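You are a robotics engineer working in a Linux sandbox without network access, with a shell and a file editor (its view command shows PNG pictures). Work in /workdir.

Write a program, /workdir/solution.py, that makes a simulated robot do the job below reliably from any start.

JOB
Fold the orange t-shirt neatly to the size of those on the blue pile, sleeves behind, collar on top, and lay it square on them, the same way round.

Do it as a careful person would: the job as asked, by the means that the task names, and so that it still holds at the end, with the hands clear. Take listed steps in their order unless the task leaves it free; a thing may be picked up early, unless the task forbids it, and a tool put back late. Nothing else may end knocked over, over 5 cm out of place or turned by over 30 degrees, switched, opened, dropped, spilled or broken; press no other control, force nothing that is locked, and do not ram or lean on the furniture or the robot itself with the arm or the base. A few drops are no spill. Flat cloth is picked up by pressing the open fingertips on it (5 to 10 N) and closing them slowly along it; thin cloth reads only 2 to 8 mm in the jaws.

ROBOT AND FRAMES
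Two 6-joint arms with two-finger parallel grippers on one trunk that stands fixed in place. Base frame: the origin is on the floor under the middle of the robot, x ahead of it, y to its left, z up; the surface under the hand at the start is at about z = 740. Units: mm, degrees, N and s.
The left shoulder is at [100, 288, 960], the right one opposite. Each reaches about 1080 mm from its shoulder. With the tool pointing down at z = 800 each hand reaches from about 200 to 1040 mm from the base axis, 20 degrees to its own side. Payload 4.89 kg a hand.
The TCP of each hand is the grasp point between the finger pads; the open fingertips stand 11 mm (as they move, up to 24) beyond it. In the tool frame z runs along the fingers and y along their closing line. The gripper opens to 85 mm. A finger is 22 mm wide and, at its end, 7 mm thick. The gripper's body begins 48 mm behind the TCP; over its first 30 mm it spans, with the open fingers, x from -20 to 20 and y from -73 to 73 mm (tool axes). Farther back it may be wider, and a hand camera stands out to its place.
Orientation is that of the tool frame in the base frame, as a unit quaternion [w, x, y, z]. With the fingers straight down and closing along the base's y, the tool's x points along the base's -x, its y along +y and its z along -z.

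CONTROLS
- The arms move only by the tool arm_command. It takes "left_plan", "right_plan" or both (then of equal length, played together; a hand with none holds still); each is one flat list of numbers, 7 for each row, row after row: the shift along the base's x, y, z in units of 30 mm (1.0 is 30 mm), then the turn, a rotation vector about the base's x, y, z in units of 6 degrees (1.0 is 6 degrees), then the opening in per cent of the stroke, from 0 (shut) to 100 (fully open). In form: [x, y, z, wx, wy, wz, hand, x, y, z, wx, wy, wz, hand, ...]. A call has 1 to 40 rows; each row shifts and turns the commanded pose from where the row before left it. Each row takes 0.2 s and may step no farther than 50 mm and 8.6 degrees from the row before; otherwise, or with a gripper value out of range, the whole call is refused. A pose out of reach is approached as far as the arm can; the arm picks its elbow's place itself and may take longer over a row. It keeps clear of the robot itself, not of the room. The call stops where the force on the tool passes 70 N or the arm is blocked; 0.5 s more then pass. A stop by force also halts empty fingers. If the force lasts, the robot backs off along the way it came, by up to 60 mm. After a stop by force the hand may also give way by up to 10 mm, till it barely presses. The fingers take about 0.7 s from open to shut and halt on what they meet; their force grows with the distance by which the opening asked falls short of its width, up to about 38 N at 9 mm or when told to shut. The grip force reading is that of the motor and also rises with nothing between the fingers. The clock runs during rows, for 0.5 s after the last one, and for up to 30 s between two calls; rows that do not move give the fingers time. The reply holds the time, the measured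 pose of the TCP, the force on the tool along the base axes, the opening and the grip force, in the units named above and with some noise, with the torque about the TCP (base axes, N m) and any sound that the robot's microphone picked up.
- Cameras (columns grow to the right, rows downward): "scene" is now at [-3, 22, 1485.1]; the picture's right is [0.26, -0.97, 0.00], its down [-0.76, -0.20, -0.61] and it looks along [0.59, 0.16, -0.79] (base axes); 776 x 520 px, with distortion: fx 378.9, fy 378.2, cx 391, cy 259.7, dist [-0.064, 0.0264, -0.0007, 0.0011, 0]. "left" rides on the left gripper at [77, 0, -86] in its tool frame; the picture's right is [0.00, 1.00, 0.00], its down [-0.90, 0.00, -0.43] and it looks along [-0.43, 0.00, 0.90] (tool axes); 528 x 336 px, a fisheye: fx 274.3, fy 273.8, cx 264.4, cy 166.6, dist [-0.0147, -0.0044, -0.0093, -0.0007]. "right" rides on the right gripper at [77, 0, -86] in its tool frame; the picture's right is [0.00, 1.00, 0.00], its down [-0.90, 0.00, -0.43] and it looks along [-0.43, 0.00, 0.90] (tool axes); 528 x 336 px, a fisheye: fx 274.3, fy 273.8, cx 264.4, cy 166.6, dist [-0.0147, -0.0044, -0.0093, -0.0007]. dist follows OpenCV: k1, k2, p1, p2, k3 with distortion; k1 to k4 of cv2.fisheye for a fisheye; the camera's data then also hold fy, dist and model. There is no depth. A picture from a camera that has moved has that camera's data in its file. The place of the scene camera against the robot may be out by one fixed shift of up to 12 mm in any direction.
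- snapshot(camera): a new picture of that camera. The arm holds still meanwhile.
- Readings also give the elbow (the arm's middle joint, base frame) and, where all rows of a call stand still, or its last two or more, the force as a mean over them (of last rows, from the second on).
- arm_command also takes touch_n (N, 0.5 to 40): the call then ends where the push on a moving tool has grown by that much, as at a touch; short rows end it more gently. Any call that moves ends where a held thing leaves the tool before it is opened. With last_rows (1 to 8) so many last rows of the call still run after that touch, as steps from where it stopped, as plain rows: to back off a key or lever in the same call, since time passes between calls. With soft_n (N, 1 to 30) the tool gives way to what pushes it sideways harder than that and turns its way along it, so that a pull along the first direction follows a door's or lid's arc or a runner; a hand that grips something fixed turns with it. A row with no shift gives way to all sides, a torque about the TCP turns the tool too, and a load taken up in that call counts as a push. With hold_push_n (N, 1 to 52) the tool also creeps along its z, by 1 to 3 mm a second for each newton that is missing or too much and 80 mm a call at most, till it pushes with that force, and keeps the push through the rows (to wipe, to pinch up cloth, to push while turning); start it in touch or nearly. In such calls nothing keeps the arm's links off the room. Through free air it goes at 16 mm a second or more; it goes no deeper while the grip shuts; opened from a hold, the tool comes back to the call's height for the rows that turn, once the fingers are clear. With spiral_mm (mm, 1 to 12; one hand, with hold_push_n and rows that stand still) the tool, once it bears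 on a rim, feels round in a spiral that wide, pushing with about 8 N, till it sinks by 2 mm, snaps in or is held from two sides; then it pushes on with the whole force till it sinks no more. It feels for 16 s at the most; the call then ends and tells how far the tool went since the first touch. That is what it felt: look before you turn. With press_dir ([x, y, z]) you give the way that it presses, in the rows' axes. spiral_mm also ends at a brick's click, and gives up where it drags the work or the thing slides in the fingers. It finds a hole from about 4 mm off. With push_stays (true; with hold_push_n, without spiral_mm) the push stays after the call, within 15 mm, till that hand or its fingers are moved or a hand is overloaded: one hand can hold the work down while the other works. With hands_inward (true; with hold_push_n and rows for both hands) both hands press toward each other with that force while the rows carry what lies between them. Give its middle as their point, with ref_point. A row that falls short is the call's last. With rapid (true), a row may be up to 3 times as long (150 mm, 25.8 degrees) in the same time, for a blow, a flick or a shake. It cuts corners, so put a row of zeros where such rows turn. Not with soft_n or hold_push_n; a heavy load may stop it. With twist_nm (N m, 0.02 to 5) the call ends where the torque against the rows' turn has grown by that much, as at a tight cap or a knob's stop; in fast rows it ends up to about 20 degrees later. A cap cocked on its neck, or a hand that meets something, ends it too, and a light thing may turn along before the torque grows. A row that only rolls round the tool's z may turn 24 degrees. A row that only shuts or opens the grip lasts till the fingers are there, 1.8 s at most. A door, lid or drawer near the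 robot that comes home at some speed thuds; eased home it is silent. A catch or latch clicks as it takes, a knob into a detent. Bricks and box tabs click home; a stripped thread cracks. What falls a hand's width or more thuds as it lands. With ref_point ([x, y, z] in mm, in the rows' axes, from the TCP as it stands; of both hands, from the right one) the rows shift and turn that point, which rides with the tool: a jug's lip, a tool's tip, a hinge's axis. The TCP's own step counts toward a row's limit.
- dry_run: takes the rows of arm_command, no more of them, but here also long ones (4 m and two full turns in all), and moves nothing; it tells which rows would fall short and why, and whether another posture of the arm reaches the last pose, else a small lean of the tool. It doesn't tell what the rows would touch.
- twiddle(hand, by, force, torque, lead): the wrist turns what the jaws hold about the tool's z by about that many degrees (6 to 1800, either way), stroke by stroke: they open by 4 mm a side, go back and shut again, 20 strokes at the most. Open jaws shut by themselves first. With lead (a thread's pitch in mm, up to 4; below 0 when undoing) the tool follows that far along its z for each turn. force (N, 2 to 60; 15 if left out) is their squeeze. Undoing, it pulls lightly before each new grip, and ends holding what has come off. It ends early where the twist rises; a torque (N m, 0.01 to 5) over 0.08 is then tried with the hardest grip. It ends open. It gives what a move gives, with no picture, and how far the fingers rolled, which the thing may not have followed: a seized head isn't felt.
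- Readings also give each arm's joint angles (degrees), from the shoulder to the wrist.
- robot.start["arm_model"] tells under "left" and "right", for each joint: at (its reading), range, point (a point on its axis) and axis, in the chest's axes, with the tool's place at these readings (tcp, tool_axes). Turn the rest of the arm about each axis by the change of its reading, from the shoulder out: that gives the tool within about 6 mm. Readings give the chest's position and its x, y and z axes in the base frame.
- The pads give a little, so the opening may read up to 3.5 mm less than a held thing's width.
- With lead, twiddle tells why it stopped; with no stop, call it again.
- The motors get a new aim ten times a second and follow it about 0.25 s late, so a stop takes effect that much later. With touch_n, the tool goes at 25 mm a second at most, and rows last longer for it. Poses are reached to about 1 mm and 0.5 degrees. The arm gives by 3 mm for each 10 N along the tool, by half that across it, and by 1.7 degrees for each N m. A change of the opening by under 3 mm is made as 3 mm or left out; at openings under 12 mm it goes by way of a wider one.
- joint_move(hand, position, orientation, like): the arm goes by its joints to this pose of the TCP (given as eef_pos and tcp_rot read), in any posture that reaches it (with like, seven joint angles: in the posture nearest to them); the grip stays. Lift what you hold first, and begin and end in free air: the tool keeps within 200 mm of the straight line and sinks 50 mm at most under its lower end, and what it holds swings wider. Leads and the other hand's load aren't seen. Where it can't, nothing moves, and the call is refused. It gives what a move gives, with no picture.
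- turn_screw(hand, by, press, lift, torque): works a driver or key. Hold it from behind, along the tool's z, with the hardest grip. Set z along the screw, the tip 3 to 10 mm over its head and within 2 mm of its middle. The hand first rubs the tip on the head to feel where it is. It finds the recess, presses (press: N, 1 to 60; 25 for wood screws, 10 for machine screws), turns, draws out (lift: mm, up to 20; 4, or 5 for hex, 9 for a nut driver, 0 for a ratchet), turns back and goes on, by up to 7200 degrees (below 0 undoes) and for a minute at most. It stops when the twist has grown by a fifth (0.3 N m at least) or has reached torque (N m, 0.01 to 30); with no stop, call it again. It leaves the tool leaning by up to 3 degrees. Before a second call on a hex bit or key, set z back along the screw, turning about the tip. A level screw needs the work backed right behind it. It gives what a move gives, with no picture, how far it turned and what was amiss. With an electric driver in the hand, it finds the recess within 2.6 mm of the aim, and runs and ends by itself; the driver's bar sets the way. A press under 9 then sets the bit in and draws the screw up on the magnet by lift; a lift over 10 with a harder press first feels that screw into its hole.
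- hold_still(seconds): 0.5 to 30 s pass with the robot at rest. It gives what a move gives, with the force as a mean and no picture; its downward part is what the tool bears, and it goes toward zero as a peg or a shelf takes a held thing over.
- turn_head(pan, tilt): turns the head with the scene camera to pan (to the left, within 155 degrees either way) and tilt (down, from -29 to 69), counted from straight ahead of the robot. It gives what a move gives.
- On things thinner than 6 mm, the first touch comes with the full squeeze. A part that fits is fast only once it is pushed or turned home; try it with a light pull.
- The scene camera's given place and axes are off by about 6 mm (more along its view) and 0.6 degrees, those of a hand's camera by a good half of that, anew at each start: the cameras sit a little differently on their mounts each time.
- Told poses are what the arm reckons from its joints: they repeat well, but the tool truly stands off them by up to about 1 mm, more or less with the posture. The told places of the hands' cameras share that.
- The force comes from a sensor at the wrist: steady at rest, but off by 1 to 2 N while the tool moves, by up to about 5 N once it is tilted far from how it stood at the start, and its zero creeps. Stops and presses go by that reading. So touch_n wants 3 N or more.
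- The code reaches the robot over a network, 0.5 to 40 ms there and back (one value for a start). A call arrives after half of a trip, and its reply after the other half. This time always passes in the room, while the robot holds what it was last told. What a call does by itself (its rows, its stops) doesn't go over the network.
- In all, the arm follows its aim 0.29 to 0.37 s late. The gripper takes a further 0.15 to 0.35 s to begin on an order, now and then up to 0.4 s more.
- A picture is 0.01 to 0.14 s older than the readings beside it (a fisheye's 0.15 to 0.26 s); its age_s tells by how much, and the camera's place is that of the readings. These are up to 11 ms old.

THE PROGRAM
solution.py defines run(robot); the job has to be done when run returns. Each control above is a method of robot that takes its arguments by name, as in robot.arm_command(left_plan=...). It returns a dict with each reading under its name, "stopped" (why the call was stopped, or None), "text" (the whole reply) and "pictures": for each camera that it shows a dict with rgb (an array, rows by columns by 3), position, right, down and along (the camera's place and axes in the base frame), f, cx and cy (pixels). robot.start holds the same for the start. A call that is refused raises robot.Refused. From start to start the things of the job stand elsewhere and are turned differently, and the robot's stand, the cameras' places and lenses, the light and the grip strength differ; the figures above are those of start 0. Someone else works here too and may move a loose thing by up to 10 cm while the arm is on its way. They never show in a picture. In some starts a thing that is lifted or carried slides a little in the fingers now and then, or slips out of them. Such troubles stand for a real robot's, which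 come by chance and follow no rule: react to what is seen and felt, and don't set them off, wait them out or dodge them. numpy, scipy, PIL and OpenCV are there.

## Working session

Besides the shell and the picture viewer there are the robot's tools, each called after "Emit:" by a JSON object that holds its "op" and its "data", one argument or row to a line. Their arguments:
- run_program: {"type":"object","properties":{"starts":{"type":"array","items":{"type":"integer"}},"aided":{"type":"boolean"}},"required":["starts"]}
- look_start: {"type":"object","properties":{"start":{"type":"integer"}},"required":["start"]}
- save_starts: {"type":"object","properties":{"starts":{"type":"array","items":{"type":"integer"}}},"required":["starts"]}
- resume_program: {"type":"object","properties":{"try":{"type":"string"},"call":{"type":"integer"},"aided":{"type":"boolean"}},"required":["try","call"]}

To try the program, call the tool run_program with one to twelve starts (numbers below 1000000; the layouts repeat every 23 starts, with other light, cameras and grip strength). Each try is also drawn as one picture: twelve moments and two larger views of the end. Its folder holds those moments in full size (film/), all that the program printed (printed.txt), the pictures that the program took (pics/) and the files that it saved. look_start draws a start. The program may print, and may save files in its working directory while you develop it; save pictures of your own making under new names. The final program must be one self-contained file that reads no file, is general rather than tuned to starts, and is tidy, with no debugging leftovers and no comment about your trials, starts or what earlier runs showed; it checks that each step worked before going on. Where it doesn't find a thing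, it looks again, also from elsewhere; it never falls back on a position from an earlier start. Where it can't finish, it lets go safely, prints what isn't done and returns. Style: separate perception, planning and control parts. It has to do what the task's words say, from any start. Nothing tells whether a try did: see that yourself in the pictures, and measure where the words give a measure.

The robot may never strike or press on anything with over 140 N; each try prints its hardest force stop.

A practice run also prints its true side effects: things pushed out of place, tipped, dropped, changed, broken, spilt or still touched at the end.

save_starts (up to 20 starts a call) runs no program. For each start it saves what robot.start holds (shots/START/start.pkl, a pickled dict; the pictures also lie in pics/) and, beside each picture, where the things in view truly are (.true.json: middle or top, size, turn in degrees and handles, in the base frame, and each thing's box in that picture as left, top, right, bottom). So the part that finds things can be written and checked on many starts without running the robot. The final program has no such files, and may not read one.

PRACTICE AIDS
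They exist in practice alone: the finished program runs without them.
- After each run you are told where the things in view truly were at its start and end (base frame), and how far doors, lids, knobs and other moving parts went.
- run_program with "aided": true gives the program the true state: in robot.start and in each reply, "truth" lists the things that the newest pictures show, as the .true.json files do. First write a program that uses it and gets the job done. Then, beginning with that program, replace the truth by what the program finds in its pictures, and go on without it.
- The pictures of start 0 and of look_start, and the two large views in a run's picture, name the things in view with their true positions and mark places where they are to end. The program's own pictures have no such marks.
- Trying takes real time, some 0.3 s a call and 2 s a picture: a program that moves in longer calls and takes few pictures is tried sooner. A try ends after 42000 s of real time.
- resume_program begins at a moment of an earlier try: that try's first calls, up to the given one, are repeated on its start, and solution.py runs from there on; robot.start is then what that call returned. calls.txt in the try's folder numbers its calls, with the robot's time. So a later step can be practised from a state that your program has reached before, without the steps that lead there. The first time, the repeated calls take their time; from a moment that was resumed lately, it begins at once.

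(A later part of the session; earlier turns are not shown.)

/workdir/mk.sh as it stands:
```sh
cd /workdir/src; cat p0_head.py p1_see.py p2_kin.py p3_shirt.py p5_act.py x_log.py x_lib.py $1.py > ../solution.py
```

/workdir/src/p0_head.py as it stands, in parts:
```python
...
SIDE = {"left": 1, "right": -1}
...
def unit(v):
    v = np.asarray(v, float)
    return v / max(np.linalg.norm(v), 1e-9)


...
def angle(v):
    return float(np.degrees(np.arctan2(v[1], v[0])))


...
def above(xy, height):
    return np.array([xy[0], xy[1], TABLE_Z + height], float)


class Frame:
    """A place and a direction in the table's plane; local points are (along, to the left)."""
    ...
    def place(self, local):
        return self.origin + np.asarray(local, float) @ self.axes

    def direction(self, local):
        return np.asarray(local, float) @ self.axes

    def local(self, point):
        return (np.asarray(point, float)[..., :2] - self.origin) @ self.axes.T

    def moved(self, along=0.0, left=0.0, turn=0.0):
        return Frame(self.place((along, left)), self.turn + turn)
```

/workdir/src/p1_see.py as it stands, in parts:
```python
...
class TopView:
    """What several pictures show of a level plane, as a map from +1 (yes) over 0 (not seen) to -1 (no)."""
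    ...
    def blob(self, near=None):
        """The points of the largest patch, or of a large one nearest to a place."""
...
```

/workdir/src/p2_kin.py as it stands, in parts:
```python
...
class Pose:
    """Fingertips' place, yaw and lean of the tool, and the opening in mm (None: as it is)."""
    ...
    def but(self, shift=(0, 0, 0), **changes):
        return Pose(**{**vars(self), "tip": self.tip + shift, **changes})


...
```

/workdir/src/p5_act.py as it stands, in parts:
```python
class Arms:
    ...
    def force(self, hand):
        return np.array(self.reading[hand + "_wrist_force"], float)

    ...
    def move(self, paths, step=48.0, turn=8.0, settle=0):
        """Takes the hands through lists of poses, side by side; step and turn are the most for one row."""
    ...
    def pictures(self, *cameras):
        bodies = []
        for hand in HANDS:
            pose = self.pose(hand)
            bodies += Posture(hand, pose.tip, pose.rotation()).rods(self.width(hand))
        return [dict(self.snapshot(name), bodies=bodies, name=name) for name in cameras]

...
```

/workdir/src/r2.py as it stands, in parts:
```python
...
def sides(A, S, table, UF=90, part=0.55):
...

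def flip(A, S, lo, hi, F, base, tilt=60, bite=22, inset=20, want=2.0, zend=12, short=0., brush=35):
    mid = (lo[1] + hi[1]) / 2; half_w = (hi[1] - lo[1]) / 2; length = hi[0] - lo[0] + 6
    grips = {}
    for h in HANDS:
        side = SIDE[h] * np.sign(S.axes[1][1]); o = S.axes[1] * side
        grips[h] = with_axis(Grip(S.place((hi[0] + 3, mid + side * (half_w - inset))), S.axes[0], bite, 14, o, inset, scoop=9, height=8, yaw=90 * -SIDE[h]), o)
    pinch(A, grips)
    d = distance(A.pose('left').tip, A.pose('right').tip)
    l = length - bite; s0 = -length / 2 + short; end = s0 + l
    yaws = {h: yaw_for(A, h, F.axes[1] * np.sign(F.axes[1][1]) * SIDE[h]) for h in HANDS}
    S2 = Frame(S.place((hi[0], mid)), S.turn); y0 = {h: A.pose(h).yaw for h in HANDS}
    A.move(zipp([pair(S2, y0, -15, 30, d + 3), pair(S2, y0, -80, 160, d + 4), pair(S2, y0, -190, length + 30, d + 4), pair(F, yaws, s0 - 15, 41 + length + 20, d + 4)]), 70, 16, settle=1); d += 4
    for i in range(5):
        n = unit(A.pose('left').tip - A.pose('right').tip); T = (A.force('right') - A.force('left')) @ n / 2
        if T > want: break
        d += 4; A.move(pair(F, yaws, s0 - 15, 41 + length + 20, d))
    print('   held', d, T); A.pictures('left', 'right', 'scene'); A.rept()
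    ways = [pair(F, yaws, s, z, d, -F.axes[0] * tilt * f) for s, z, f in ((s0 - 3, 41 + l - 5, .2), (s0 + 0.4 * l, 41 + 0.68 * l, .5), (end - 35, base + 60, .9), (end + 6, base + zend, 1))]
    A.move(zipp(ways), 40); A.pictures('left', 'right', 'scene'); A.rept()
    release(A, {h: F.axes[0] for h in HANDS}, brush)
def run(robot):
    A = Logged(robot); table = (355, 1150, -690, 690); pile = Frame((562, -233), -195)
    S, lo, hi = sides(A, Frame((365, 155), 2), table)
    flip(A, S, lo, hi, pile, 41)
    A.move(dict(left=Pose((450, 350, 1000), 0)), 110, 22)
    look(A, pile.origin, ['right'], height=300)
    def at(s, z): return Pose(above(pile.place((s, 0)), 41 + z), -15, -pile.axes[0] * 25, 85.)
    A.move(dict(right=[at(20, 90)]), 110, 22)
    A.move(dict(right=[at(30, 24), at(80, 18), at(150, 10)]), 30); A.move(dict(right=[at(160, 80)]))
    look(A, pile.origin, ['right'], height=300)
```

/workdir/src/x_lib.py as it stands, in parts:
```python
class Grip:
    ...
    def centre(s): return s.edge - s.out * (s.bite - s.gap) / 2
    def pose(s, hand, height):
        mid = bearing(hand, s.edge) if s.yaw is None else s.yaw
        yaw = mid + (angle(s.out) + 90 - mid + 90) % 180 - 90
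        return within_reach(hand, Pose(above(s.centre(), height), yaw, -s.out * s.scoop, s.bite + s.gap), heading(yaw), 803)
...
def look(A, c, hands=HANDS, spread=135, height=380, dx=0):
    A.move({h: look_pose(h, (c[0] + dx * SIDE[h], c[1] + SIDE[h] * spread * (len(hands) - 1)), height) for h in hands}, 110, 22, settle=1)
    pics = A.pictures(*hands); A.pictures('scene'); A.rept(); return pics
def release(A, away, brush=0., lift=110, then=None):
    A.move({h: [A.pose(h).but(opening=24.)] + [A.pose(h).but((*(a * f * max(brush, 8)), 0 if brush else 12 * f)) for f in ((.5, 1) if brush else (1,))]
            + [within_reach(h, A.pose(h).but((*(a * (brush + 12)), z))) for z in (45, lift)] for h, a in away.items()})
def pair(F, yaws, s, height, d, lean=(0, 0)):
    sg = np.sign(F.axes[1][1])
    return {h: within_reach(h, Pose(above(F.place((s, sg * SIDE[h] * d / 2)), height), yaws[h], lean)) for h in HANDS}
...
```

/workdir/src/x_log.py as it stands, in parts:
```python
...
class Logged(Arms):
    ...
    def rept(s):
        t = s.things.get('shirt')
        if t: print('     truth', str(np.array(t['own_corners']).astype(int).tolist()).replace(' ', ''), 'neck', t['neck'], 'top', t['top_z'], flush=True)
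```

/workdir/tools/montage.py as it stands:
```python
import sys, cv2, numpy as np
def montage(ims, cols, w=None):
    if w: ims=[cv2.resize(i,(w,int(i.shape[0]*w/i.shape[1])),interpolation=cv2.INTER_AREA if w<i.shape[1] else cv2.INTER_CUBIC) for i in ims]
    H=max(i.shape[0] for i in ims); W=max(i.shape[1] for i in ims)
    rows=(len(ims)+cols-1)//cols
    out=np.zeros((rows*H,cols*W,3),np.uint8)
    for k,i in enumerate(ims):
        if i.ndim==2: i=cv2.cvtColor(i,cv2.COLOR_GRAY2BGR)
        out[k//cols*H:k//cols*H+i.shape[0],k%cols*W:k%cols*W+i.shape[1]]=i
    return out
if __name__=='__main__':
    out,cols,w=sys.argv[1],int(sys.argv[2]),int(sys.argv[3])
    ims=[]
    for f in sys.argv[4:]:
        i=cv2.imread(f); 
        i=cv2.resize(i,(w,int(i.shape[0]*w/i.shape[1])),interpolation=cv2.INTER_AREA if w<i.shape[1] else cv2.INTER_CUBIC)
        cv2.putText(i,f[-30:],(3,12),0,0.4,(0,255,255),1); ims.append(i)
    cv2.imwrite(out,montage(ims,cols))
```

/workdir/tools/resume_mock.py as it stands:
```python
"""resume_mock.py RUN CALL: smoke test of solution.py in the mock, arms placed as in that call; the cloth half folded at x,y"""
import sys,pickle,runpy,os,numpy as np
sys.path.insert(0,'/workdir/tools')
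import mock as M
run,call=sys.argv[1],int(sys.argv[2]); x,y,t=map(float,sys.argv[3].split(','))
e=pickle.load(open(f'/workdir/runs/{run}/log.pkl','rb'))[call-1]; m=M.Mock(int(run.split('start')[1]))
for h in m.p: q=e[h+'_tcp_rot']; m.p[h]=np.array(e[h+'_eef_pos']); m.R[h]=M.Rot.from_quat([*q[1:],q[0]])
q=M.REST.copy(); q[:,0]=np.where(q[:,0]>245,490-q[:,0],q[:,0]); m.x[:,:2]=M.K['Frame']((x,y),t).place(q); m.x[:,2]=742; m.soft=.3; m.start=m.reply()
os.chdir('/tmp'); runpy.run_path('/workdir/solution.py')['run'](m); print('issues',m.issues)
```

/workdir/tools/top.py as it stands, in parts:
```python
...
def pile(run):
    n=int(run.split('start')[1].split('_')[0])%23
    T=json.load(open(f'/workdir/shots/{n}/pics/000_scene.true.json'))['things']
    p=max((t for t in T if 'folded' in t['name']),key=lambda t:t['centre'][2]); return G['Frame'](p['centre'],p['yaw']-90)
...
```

View /workdir/view/a.png

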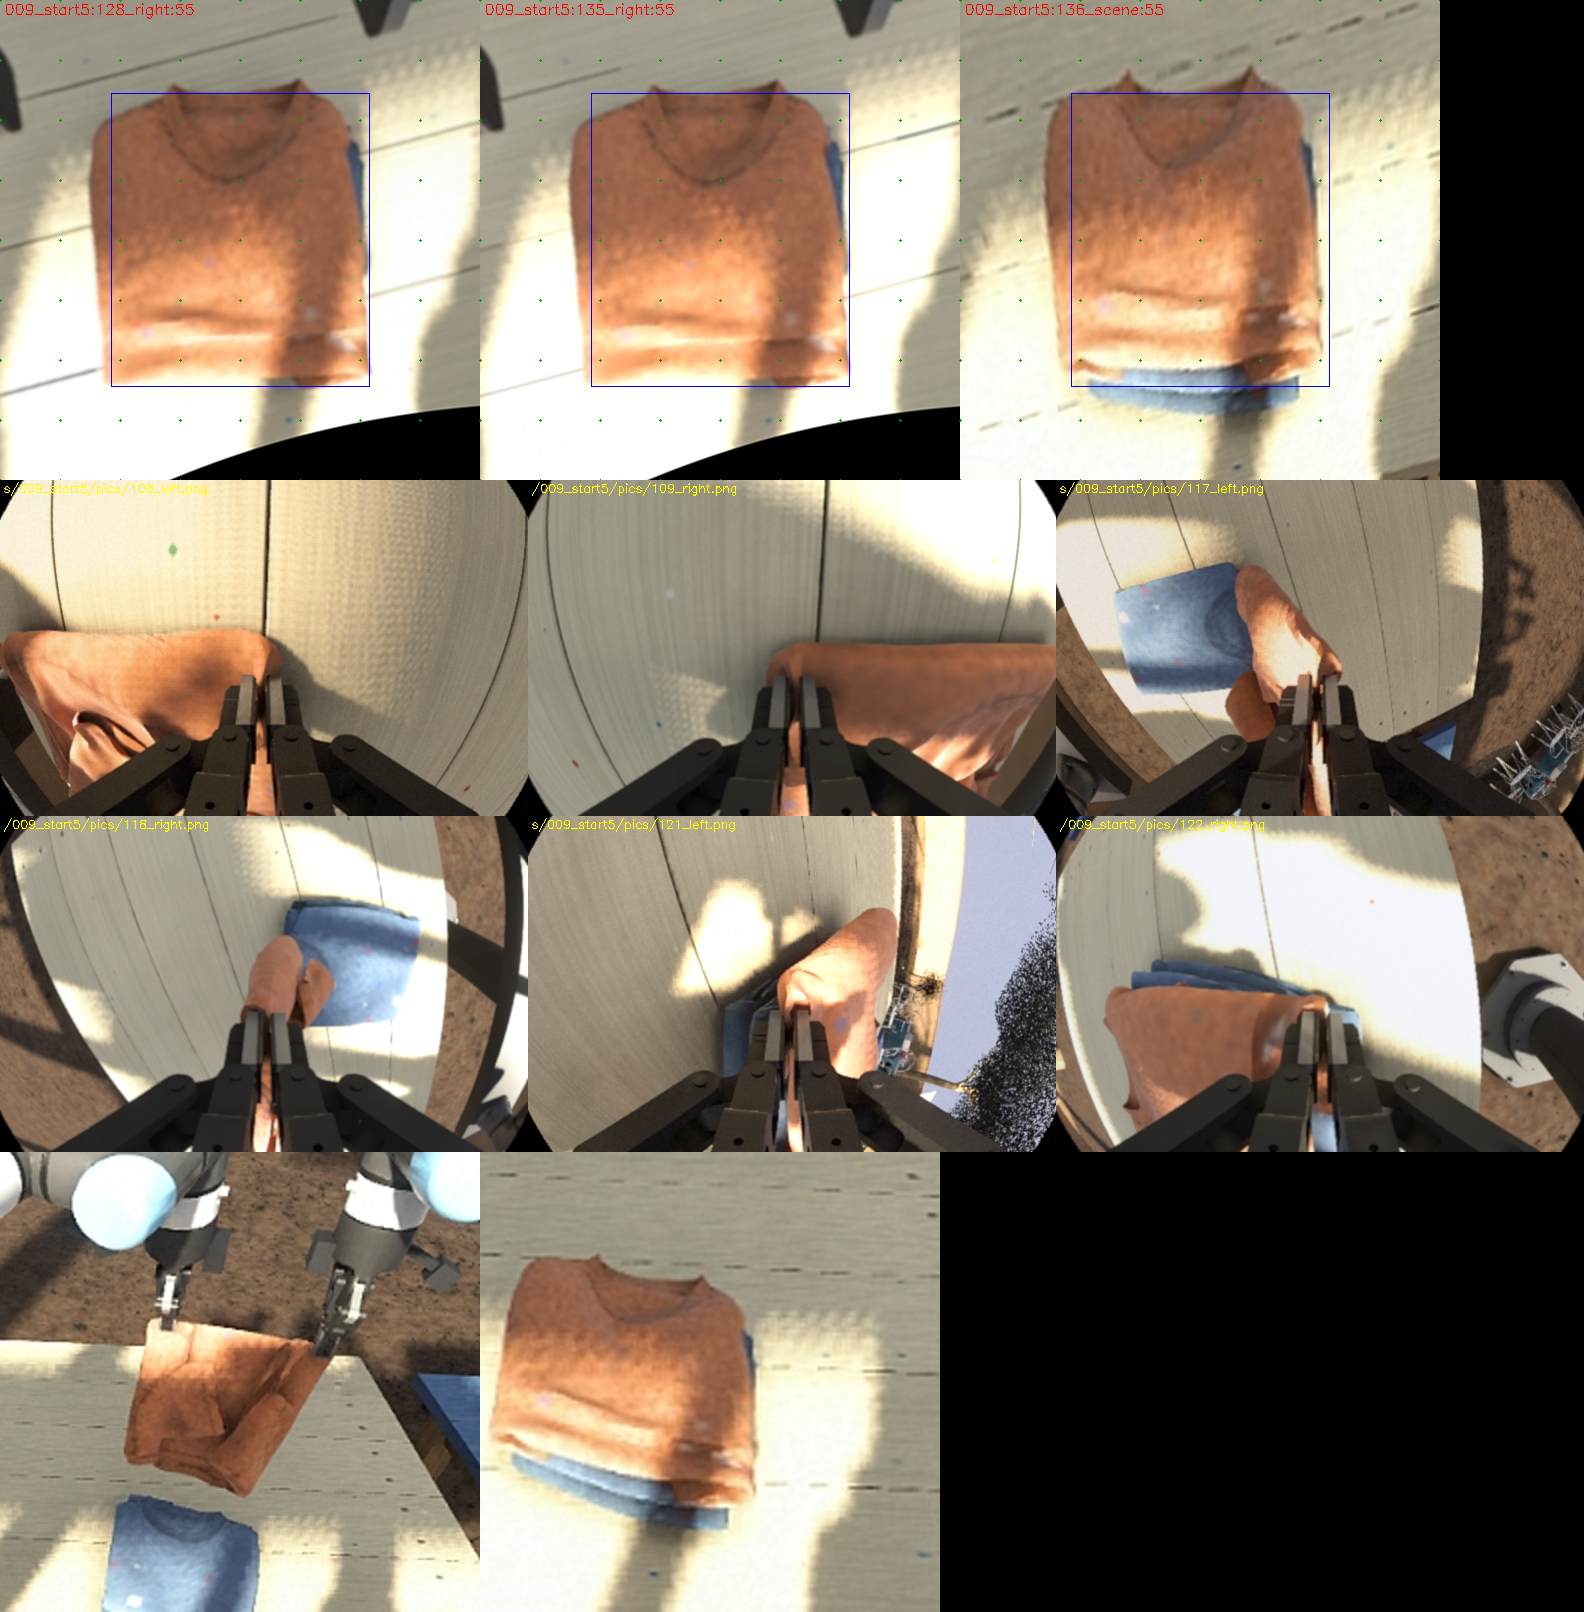

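```bash
cd /workdir; python - <<'E'
s=open('src/r2.py').read()
base=s[:s.index('def run(robot)')]
base=base.replace("""    for i in range(5):
        n = unit(A.pose('left').tip - A.pose('right').tip); T = (A.force('right') - A.force('left')) @ n / 2
        if T > want: break
        d += 4; A.move(pair(F, yaws, s0 - 15, 41 + length + 20, d))
    print('   held', d, T);""","""    print('   held', d);""").replace("pair(S2, y0, -80, 160, d + 4), pair(S2, y0, -190, length + 30, d + 4), pair(F, yaws, s0 - 15, 41 + length + 20, d + 4)]), 70, 16, settle=1); d += 4","pair(S2, y0, -80, 160, d + 10), pair(S2, y0, -190, length + 30, d + 16), pair(F, yaws, s0 - 15, 41 + length + 20, d + 18)]), 70, 16, settle=1); d += 18")
base=base.replace("((s0 - 3, 41 + l - 5, .2), (s0 + 0.4 * l, 41 + 0.68 * l, .5), (end - 35, base + 60, .9), (end + 6, base + zend, 1))","((s0 - 3, first + l - 5, .2), (s0 + 0.4 * l, (first + base) / 2 + 0.68 * l, .5), (end - 35, base + 60, .9), (end - 5, base + zend + 5, 1), (end + pull, base + zend, 1))").replace("short=0., brush=35","short=0., brush=35, first=41, pull=6")
base+='''
def profile(A, h, F, s=0, dist=230):
    side = np.sign(F.axes[1][1]) * SIDE[h]; way = -F.axes[1] * side
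    p = Pose(above(F.place((s, side * dist)), 70), angle(way), way * 48, 85.)
    A.move({h: [p.but((0, 0, 120)), p]}, 110, 22, settle=1); A.pictures(h); A.move({h: p.but((0, 0, 150))}, 110, 22)
'''
open('src/x_lib2.py','w').write(base)
open('src/r3.py','w').write(base+'''
def run(robot):
    A = Logged(robot); table = (355, 1150, -690, 690); pile = Frame((562, -233), -195)
    S, lo, hi = sides(A, Frame((365, 155), 2), table)
    flip(A, S, lo, hi, pile, 41, tilt=0, short=-165, first=0, pull=20, brush=30, zend=10)
    A.move(dict(left=Pose((600, 250, 1000), 0)), 110, 22)
    pics = look(A, pile.place((-130, 0)), ['right'], height=300)
    profile(A, 'left', pile, -130)
    pts = pile.local(TopView(pics, table, height=55).blob()); e = np.percentile(pts[:, 0], 99); near = pts[pts[:, 0] > e - 60]
    m = (np.percentile(near[:, 1], 2) + np.percentile(near[:, 1], 98)) / 2; print('end', e, m)
    g = Grip(pile.place((e, m)), pile.axes[0], 24, 12, height=55, yaw=90)
    R = g.pose('right', 130); A.move(dict(right=R), 110, 22, settle=1); A.pictures('right'); f0 = A.force('right')[2]
    A.move(dict(right=[R.but(tip=above(g.centre(), 41 + z)) for z in (50, 20, 6)]))
    for i in range(4):
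        f = A.force('right')[2] - f0
        if f > 2.0: break
        A.move(dict(right=A.pose('right').but((0, 0, -3))))
    A.move(dict(right=A.pose('right').but(opening=0.))); A.pictures('right')
    a = A.pose('right'); shift = np.append(pile.direction((120 - e, -m)), 0)
    A.move(dict(right=[a.but((0, 0, 8)), a.but(shift + (0, 0, 8)), a.but(shift + (0, 0, 1))]), 20); A.pictures('right', 'scene'); A.rept()
    release(A, dict(right=pile.axes[0]), 20)
    look(A, pile.origin, ['right'], height=300)
    profile(A, 'left', pile, 0)
''')
E
sh mk.sh r3; python tools/resume_mock.py 007_start5 65 365,155,2 2>&1 | cut -c1-200 | tail -32
```

```text
#41 pinch t30.2 W1  | [586,303,742] F[0.0,0.0,4.2] w0.0 | [596,24,742] F[0.0,0.0,4.3] w0.0
STOP missed
#44 flip t34.3 W1  | [890,-167,1041] F[0.0,0.0,0.0] w0.0 | [813,-454,1041] F[0.0,0.0,0.0] w0.0
   held 296.6723703563021
     truth [[400,-13,742],[388,325,742],[513,212,742],[507,148,742]] neck [363.0, 156.0, 742.0] top 742.0
#48 flip t37.4 W1  | [646,-102,791] F[0.0,0.0,0.0] w0.0 | [569,-388,791] F[0.0,0.0,0.0] w0.0
     truth [[400,-13,742],[388,325,742],[513,212,742],[507,148,742]] neck [363.0, 156.0, 742.0] top 742.0
#52 release t39.6 W1  | [605,-91,901] F[0.0,0.0,0.0] w24.0 | [528,-378,901] F[0.0,0.0,0.0] w24.0
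#53 run t41.1 W1  | [600,250,1000] F[0.0,0.0,0.0] w24.0 | [528,-378,901] F[0.0,0.0,0.0] w24.0
#54 look t42.8 W1  | [600,250,1000] F[0.0,0.0,0.0] w24.0 | [723,-267,1040] F[0.0,0.0,0.0] w85.0
     truth [[400,-13,742],[388,325,742],[513,212,742],[507,148,742]] neck [363.0, 156.0, 742.0] top 742.0
#57 profile t45.5 W1  | [747,-45,810] F[0.0,0.0,0.0] w85.0 | [723,-267,1040] F[0.0,0.0,0.0] w85.0
#59 profile t46.4 W1  | [747,-44,960] F[0.0,0.0,0.0] w85.0 | [723,-267,1040] F[0.0,0.0,0.0] w85.0
end 193.56513664369828 -321.97649042207814
#60 run t48.1 W1  | [747,-44,960] F[0.0,0.0,0.0] w85.0 | [464,127,870] F[0.0,0.0,0.0] w36.0
#62 run t49.2 W1  | [747,-44,960] F[0.0,0.0,0.0] w85.0 | [464,127,787] F[0.0,0.0,0.0] w36.0
#63 run t49.9 W1  | [747,-44,960] F[0.0,0.0,0.0] w85.0 | [464,127,784] F[0.0,0.0,0.0] w36.0
#64 run t50.6 W1  | [747,-44,960] F[0.0,0.0,0.0] w85.0 | [464,127,781] F[0.0,0.0,0.0] w36.0
#65 run t51.3 W1  | [747,-44,960] F[0.0,0.0,0.0] w85.0 | [464,127,778] F[0.0,0.0,0.0] w36.0
#66 run t52.0 W1  | [747,-44,960] F[0.0,0.0,0.0] w85.0 | [464,127,775] F[0.0,0.0,0.0] w36.0
   !!! 67 miss right
#67 run t54.1 W1  | [747,-44,960] F[0.0,0.0,0.0] w85.0 | [464,127,775] F[0.0,0.0,0.0] w0.0
   !!! 69 press right [ 452. -203.  776.]
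#69 run t58.4 W1  | [747,-44,960] F[0.0,0.0,0.0] w85.0 | [452,-204,776] F[0.0,0.0,22.4] w0.0
     truth [[400,-13,742],[388,325,742],[513,212,742],[507,148,742]] neck [363.0, 156.0, 742.0] top 742.0
   !!! 72 press right [ 452. -203.  776.]
#72 release t60.6 W1  | [747,-44,960] F[0.0,0.0,0.0] w85.0 | [421,-195,886] F[0.0,0.0,0.0] w24.0
#73 look t62.3 W1  | [747,-44,960] F[0.0,0.0,0.0] w85.0 | [597,-233,1040] F[0.0,0.0,0.0] w85.0
     truth [[400,-13,742],[388,325,742],[513,212,742],[507,148,742]] neck [363.0, 156.0, 742.0] top 742.0
#76 profile t63.8 W1  | [621,-11,810] F[0.0,0.0,0.0] w85.0 | [597,-233,1040] F[0.0,0.0,0.0] w85.0
#78 profile t64.7 W1  | [622,-11,960] F[0.0,0.0,0.0] w85.0 | [597,-233,1040] F[0.0,0.0,0.0] w85.0
issues [(25, 'miss left'), (25, 'miss right'), (33, 'miss left'), (33, 'miss right'), (41, 'miss left'), (41, 'miss right'), (67, 'miss right'), (69, 'press right [ 452. -203.  776.]'), (72, 'press ri
```

Emit:
{"op": "resume_program", "data": {
  "try": "007_start5",
  "call": 65,
  "aided": true
}}

```text
start 5: the program ran to its end; ended at 136 s after 59 calls; force stops 0; side effects: none; picture: runs/010_start5/film.png
truly, at the start (base frame, mm): orange t-shirt middle [620.0, 49.0, 770.0], its own corners (two of the hem, then the upper outer ends) [[550.0, 91.0, 742.0], [601.0, 25.0, 745.0], [584.0, -30.0, 741.0], [591.0, 150.0, 741.0]], the middle of its top edge [708.0, -2.0, 749.0], 18% lying open; folded t-shirt middle [562.0, -233.0, 771.0], turned -105.0 degrees; folded t-shirt middle [558.0, -244.0, 750.0], turned -107.0 degrees
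truly, at the end (base frame, mm): orange t-shirt middle [589.0, -227.0, 791.0], its own corners (two of the hem, then the upper outer ends) [[691.0, -198.0, 751.0], [678.0, -287.0, 772.0], [650.0, -319.0, 767.0], [652.0, -232.0, 765.0]], the middle of its top edge [687.0, -248.0, 746.0], 24% lying open; folded t-shirt middle [510.0, -222.0, 771.0], turned -100.0 degrees; folded t-shirt middle [557.0, -243.0, 750.0], turned -107.0 degrees
ch t97.5 W230  | [618,248,747] F[-0.6,0.7,3.5] w36.3 | [625,88,747] F[0.0,-0.6,1.2] w36.1
     press {'left': np.float64(3.6), 'right': np.float64(1.2)}
#25 pinch t99.1 W271  | [617,248,748] F[-1.7,-0.1,9.6] w4.0 | [624,88,748] F[-2.5,-0.6,7.7] w4.8
#28 flip t103.5 W338  | [881,-226,1049] F[-0.7,-2.1,1.0] w3.5 | [836,-398,1048] F[0.4,1.7,-0.2] w4.4
   held 178.18505863877863
     truth [[839,-256,836],[815,-358,857],[776,-333,892],[824,-296,897]] neck [837.0, -303.0, 801.0] top 1066.0
#32 flip t107.2 W384  | [626,-158,794] F[2.1,-2.5,4.2] w3.5 | [579,-330,793] F[3.2,0.9,3.7] w4.4
     truth [[807,-249,742],[765,-320,754],[684,-330,744],[703,-255,741]] neck [824.0, -302.0, 742.0] top 811.0
#36 release t110.7 W422  | [584,-146,901] F[-0.2,0.1,-0.4] w24.4 | [538,-319,902] F[-0.7,0.1,-0.4] w24.4
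#37 run t112.6 W424  | [600,249,1000] F[-0.2,-0.5,-0.2] w24.4 | [538,-319,902] F[0.2,0.3,-0.3] w24.4
#38 look t114.5 W426  | [600,250,1001] F[-0.1,-0.2,0.1] w24.4 | [723,-267,1039] F[-0.7,0.2,-0.6] w84.7
     truth [[807,-249,742],[765,-321,753],[684,-330,743],[703,-255,741]] neck [824.0, -303.0, 742.0] top 812.0
#41 profile t117.6 W431  | [747,-45,810] F[-2.0,-1.1,1.0] w85.1 | [723,-267,1040] F[-0.5,-0.3,-0.6] w84.7
#43 profile t118.8 W434  | [747,-44,960] F[-2.0,-0.8,0.8] w85.1 | [723,-267,1039] F[-0.4,0.1,-0.4] w84.7
end -34.497267204786986 -3.256589215376181
#44 run t120.8 W436  | [747,-45,960] F[-1.8,-1.1,0.5] w85.1 | [602,-240,870] F[0.2,0.1,0.1] w36.3
#46 run t122.1 W443  | [748,-44,960] F[-1.6,-1.0,0.0] w85.1 | [602,-240,787] F[-0.5,0.0,0.5] w36.3
#47 run t123.1 W452  | [747,-45,960] F[-1.8,-1.0,0.3] w85.1 | [603,-240,785] F[-1.1,0.1,3.1] w36.3
#48 run t124.6 W467  | [747,-44,960] F[-1.7,-1.0,0.3] w85.1 | [603,-240,786] F[-0.7,0.0,4.7] w2.0
#50 run t127.4 W497  | [748,-45,960] F[-1.5,-1.1,0.2] w85.1 | [452,-204,787] F[1.8,-1.0,3.8] w2.0
     truth [[694,-198,754],[676,-285,774],[649,-318,769],[652,-232,766]] neck [688.0, -248.0, 748.0] top 819.0
#53 release t130.7 W528  | [747,-45,960] F[-2.0,-1.1,0.8] w85.1 | [421,-196,895] F[0.0,0.1,0.0] w24.0
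#54 look t132.6 W530  | [747,-44,960] F[-1.6,-0.5,0.4] w85.1 | [597,-233,1040] F[-0.7,0.1,-0.5] w85.1
     truth [[691,-198,751],[678,-287,772],[650,-319,767],[652,-232,765]] neck [687.0, -248.0, 746.0] top 820.0
#57 profile t134.5 W534  | [622,-11,810] F[-2.1,-1.3,1.2] w85.1 | [597,-233,1040] F[-0.5,0.2,-0.7] w85.1
#59 profile t135.7 W536  | [622,-11,960] F[-1.1,-1.5,0.7] w85.1 | [597,-233,1040] F[-0.3,0.2,-0.5] w85.1
```

```bash
cd /workdir; ls runs/010_start5/pics | grep png | tr '\n' ' '; cd runs/010_start5/pics; python ../../../tools/montage.py ../../../view/b.png 3 528 $(ls *.png | tail -14 | grep -v scene)
```

```text
080_left.png 081_right.png 083_left.png 084_right.png 089_left.png 090_scene.png 095_right.png 096_scene.png 099_left.png 100_right.png 101_scene.png 103_left.png 104_right.png 108_left.png 109_right.png 111_left.png 112_right.png 113_scene.png 115_left.png 116_right.png 117_scene.png 122_right.png 123_scene.png 125_left.png 129_right.png 133_right.png 136_right.png 137_scene.png 140_right.png 141_scene.png 143_left.png 
```

View /workdir/view/b.png

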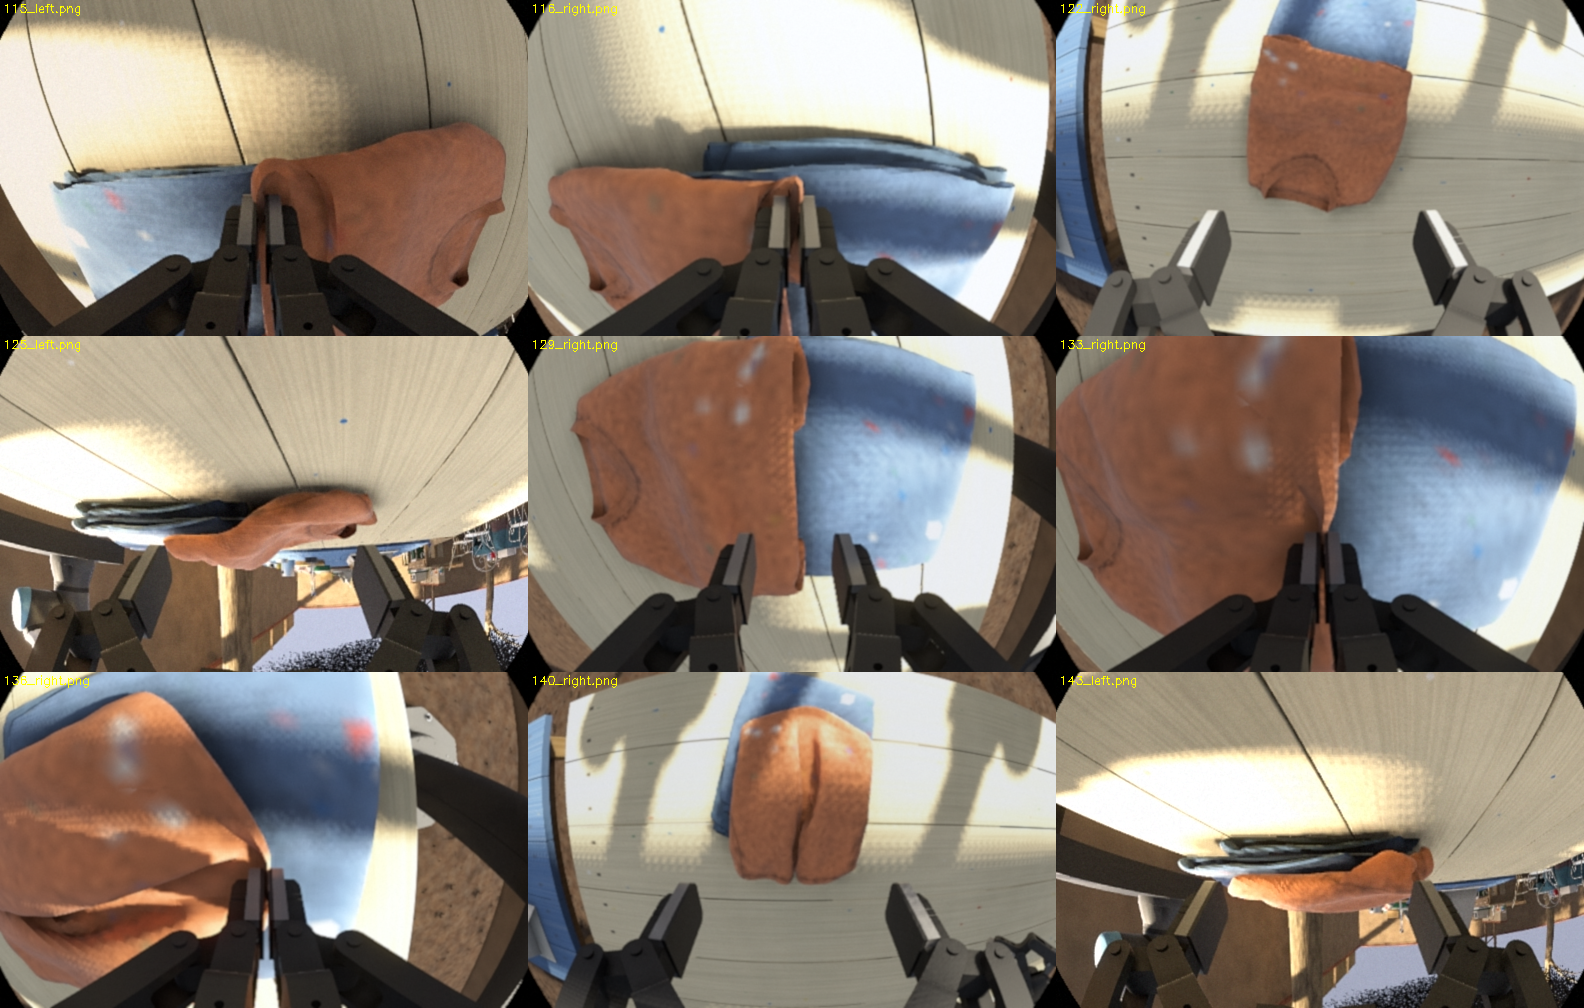

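```bash
cd /workdir; python - <<'E'
s=open('src/x_lib2.py').read()
s=s.replace("first=41, pull=6):","first=41, pull=6, drop=0, swing=None, spread=18):")
s=s.replace("S.place((hi[0] + 3, mid + side","S.place((hi[0] + 3 - drop, mid + side").replace("l = length - bite; s0","l = length - bite - drop; s0")
s=s.replace("d + 10)","d + .55 * spread)").replace("d + 16)","d + .9 * spread)").replace("d + 18)","d + spread)").replace("d += 18","d += spread")
open('src/x_lib2.py','w').write(s)
open('src/r4.py','w').write(s+'''
def run(robot):
    A = Logged(robot); table = (355, 1150, -690, 690); pile = Frame((562, -233), -15)
    S, lo, hi = sides(A, Frame((365, 155), 2), table)
    flip(A, S.moved(turn=180), -hi, -lo, pile, 41, tilt=0, bite=32, drop=14, pull=16, brush=40, zend=10, spread=12, inset=18)
    A.move(dict(left=Pose((600, 250, 1000), 0)), 110, 22)
    pics = look(A, pile.origin, ['right'], height=300)
    profile(A, 'left', pile, 0)
''')
E
sh mk.sh r4; python tools/resume_mock.py 007_start5 65 365,155,2 2>&1 | cut -c1-200 | tail -32
```

```text
#3 pinch t1.3 W0  | [514,389,825] F[0.0,0.0,0.0] w30.999999999999996 | [530,-67,825] F[0.0,0.0,0.0] w30.999999999999996
     refine [517. 397.] [-0. -1.]
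     refine [534. -75.] [-1.  2.]
#6 pinch t2.4 W0  | [513,388,742] F[0.0,0.0,5.0] w30.999999999999996 | [529,-66,742] F[0.0,0.0,5.0] w30.999999999999996
     press {'left': np.float64(5.0), 'right': np.float64(5.0)}
#7 pinch t4.5 W0  | [513,388,741] F[0.0,-0.9,6.5] w4.4 | [529,-66,741] F[-0.0,0.9,6.5] w4.4
#8 fold_side t6.6 W0  | [515,143,756] F[0.0,0.0,0.0] w4.4 | [529,-66,741] F[0.0,0.0,6.5] w4.4
#11 release t8.8 W0  | [541,98,866] F[0.0,0.0,0.0] w24.0 | [529,-66,741] F[0.0,0.0,6.5] w4.4
#12 sides t10.1 W1  | [510,460,1040] F[0.0,0.0,0.0] w85.0 | [529,-66,741] F[0.0,0.0,6.5] w4.4
#13 fold_side t12.2 W1  | [510,460,1040] F[0.0,0.0,0.0] w85.0 | [514,178,762] F[0.0,0.0,0.0] w4.4
#16 release t14.4 W1  | [510,460,1040] F[0.0,0.0,0.0] w85.0 | [536,225,872] F[0.0,0.0,0.0] w24.0
#17 look t15.7 W1  | [521,295,1020] F[0.0,0.0,0.0] w85.0 | [521,25,1020] F[0.0,0.0,0.0] w85.0
     truth [[400,-13,742],[388,325,742],[513,212,742],[507,148,742]] neck [363.0, 156.0, 742.0] top 773.0
package [   0.16468548 -159.37841415] [233.98302077 159.32498096]
#21 pinch t17.6 W1  | [381,297,825] F[0.0,0.0,0.0] w46.0 | [391,15,825] F[0.0,0.0,0.0] w46.0
     refine [372. 297.] [16. 11.]
     refine [382.  15.] [ 13. -11.]
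#24 pinch t18.7 W1  | [397,308,746] F[0.0,0.0,0.0] w46.0 | [404,4,746] F[0.0,0.0,0.0] w46.0
     press {'left': np.float64(0.0), 'right': np.float64(0.0)}
#25 pinch t20.8 W1  | [397,308,744] F[0.3,-10.6,0.0] w4.4 | [404,4,744] F[-0.3,10.6,-0.0] w4.4
#28 flip t24.1 W1  | [473,-46,1041] F[-3.8,-14.3,-0.0] w4.4 | [391,-350,1041] F[3.8,14.3,0.0] w4.4
   held 315.66965952268555
     truth [[371,-365,1025],[493,-32,1026],[448,-145,895],[431,-211,904]] neck [430.0, -196.0, 1033.0] top 1043.0
#32 flip t26.8 W1  | [690,-104,791] F[-3.8,-14.3,-0.0] w4.4 | [608,-409,791] F[3.8,14.3,0.0] w4.4
     truth [[601,-411,763],[688,-108,763],[537,-174,783],[527,-240,783]] neck [666.0, -259.0, 783.0] top 810.0
#36 release t29.0 W2  | [740,-117,901] F[0.0,0.0,0.0] w24.0 | [658,-422,901] F[0.0,0.0,0.0] w24.0
#37 run t30.5 W2  | [600,250,1000] F[0.0,0.0,0.0] w24.0 | [658,-422,901] F[0.0,0.0,0.0] w24.0
#38 look t32.2 W2  | [600,250,1000] F[0.0,0.0,0.0] w24.0 | [597,-233,1040] F[0.0,0.0,0.0] w85.0
     truth [[592,-364,791],[645,-169,783],[536,-175,783],[527,-238,783]] neck [669.0, -259.0, 783.0] top 810.0
#41 profile t34.9 W2  | [622,-11,810] F[0.0,0.0,0.0] w85.0 | [597,-233,1040] F[0.0,0.0,0.0] w85.0
#43 profile t35.8 W2  | [621,-11,960] F[0.0,0.0,0.0] w85.0 | [597,-233,1040] F[0.0,0.0,0.0] w85.0
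issues []
```

Emit:
{"op": "resume_program", "data": {
  "try": "007_start5",
  "call": 65,
  "aided": true
}}

```text
start 5: the program ran to its end; ended at 118 s after 43 calls; force stops 0; side effects: none; picture: runs/011_start5/film.png
truly, at the start (base frame, mm): orange t-shirt middle [620.0, 49.0, 770.0], its own corners (two of the hem, then the upper outer ends) [[550.0, 91.0, 742.0], [601.0, 25.0, 745.0], [584.0, -30.0, 741.0], [591.0, 150.0, 741.0]], the middle of its top edge [708.0, -2.0, 749.0], 18% lying open; folded t-shirt middle [562.0, -233.0, 771.0], turned -105.0 degrees; folded t-shirt middle [558.0, -244.0, 750.0], turned -107.0 degrees
truly, at the end (base frame, mm): orange t-shirt middle [550.0, -221.0, 794.0], its own corners (two of the hem, then the upper outer ends) [[691.0, -208.0, 783.0], [490.0, -263.0, 793.0], [505.0, -257.0, 794.0], [566.0, -211.0, 800.0]], the middle of its top edge [686.0, -271.0, 784.0], 32% lying open; folded t-shirt middle [563.0, -233.0, 771.0], turned -105.0 degrees; folded t-shirt middle [558.0, -244.0, 750.0], turned -107.0 degrees
,393,743] F[-0.4,0.9,5.0] w31.2 | [521,-56,742] F[-0.2,-0.6,2.5] w31.2
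     press {'left': np.float64(4.6), 'right': np.float64(2.6)}
#7 pinch t81.2 W31  | [508,393,744] F[0.7,-0.6,4.5] w2.9 | [521,-56,743] F[-1.4,1.1,6.5] w3.3
#8 fold_side t83.7 W58  | [509,149,754] F[-0.5,0.7,1.0] w2.9 | [521,-56,743] F[-1.7,1.3,6.7] w3.3
#11 release t86.1 W88  | [535,104,864] F[-0.3,0.3,-0.1] w23.5 | [521,-56,743] F[-1.5,0.6,6.1] w3.3
#12 sides t87.7 W105  | [506,466,1040] F[-0.6,-0.3,-0.2] w85.1 | [522,-56,743] F[-1.1,-0.9,6.6] w3.3
#13 fold_side t90.1 W130  | [506,466,1040] F[-0.5,0.5,-0.8] w85.1 | [508,184,760] F[-0.4,-0.2,0.5] w3.3
#16 release t92.5 W156  | [506,466,1040] F[-0.2,0.2,-1.3] w85.1 | [531,230,869] F[-0.5,0.0,-0.6] w24.0
#17 look t94.1 W158  | [516,300,1020] F[-0.7,0.6,-0.9] w85.1 | [515,31,1020] F[-0.1,0.1,-0.9] w85.1
     truth [[399,211,765],[432,85,759],[484,210,770],[486,140,755]] neck [375.0, 153.0, 742.0] top 781.0
package [  19.20907298 -101.09594663] [264.54590773 102.6686041 ]
#21 pinch t96.5 W164  | [397,249,825] F[0.2,0.1,0.6] w46.4 | [403,80,825] F[0.5,0.2,0.0] w46.0
     refine [388. 247.] [6. 1.]
     refine [394.  80.] [-9.  1.]
#24 pinch t97.9 W173  | [403,248,747] F[0.2,0.2,2.4] w46.4 | [394,81,747] F[0.1,-0.2,1.4] w46.4
     press {'left': np.float64(1.8), 'right': np.float64(1.4)}
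#25 pinch t99.6 W196  | [405,248,749] F[0.7,0.6,11.0] w5.5 | [394,81,746] F[0.9,0.3,3.3] w2.0
#28 flip t103.2 W238  | [448,-109,1048] F[-0.4,0.0,-0.6] w5.3 | [403,-283,1051] F[0.0,1.0,-0.5] w2.0
   held 179.70066841290307
     truth [[458,-142,1064],[450,-245,841],[412,-224,901],[437,-172,939]] neck [411.0, -202.0, 1054.0] top 1064.0
#32 flip t106.3 W275  | [676,-172,794] F[-4.5,0.2,7.7] w5.3 | [631,-345,792] F[-1.6,0.8,1.2] w2.0
     truth [[686,-200,799],[490,-263,794],[506,-257,795],[567,-211,803]] neck [642.0, -264.0, 804.0] top 831.0
#36 release t109.7 W314  | [728,-185,901] F[-0.1,-0.4,0.3] w24.0 | [682,-358,902] F[-0.1,-0.2,0.2] w24.0
#37 run t111.6 W316  | [600,249,1000] F[0.6,-0.5,0.2] w24.0 | [682,-358,902] F[0.1,0.3,-0.2] w24.0
#38 look t113.6 W318  | [600,250,1000] F[0.4,-0.6,0.1] w24.0 | [597,-234,1040] F[-0.2,-0.4,-0.6] w85.1
     truth [[691,-208,783],[490,-263,793],[505,-257,794],[566,-211,800]] neck [686.0, -271.0, 784.0] top 829.0
#41 profile t116.6 W323  | [622,-12,811] F[-2.3,-1.4,0.8] w84.7 | [597,-234,1040] F[-0.6,-0.6,-0.3] w85.1
#43 profile t117.8 W325  | [621,-10,959] F[-2.2,-0.8,-0.2] w84.7 | [597,-233,1040] F[-0.5,-0.4,-0.2] w85.1
```

```bash
cd /workdir; cd runs/011_start5/pics; ls *.png | tr '\n' ' '; python ../../../tools/montage.py ../../../view/b.png 3 528 $(ls *.png | tail -15 | grep -v -e 101_ -e 117_ -e 123_ )
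```

```text
080_left.png 081_right.png 083_left.png 084_right.png 089_left.png 090_scene.png 095_right.png 096_scene.png 099_left.png 100_right.png 101_scene.png 103_left.png 104_right.png 108_left.png 109_right.png 111_left.png 112_right.png 113_scene.png 115_left.png 116_right.png 117_scene.png 122_right.png 123_scene.png 125_left.png 
```

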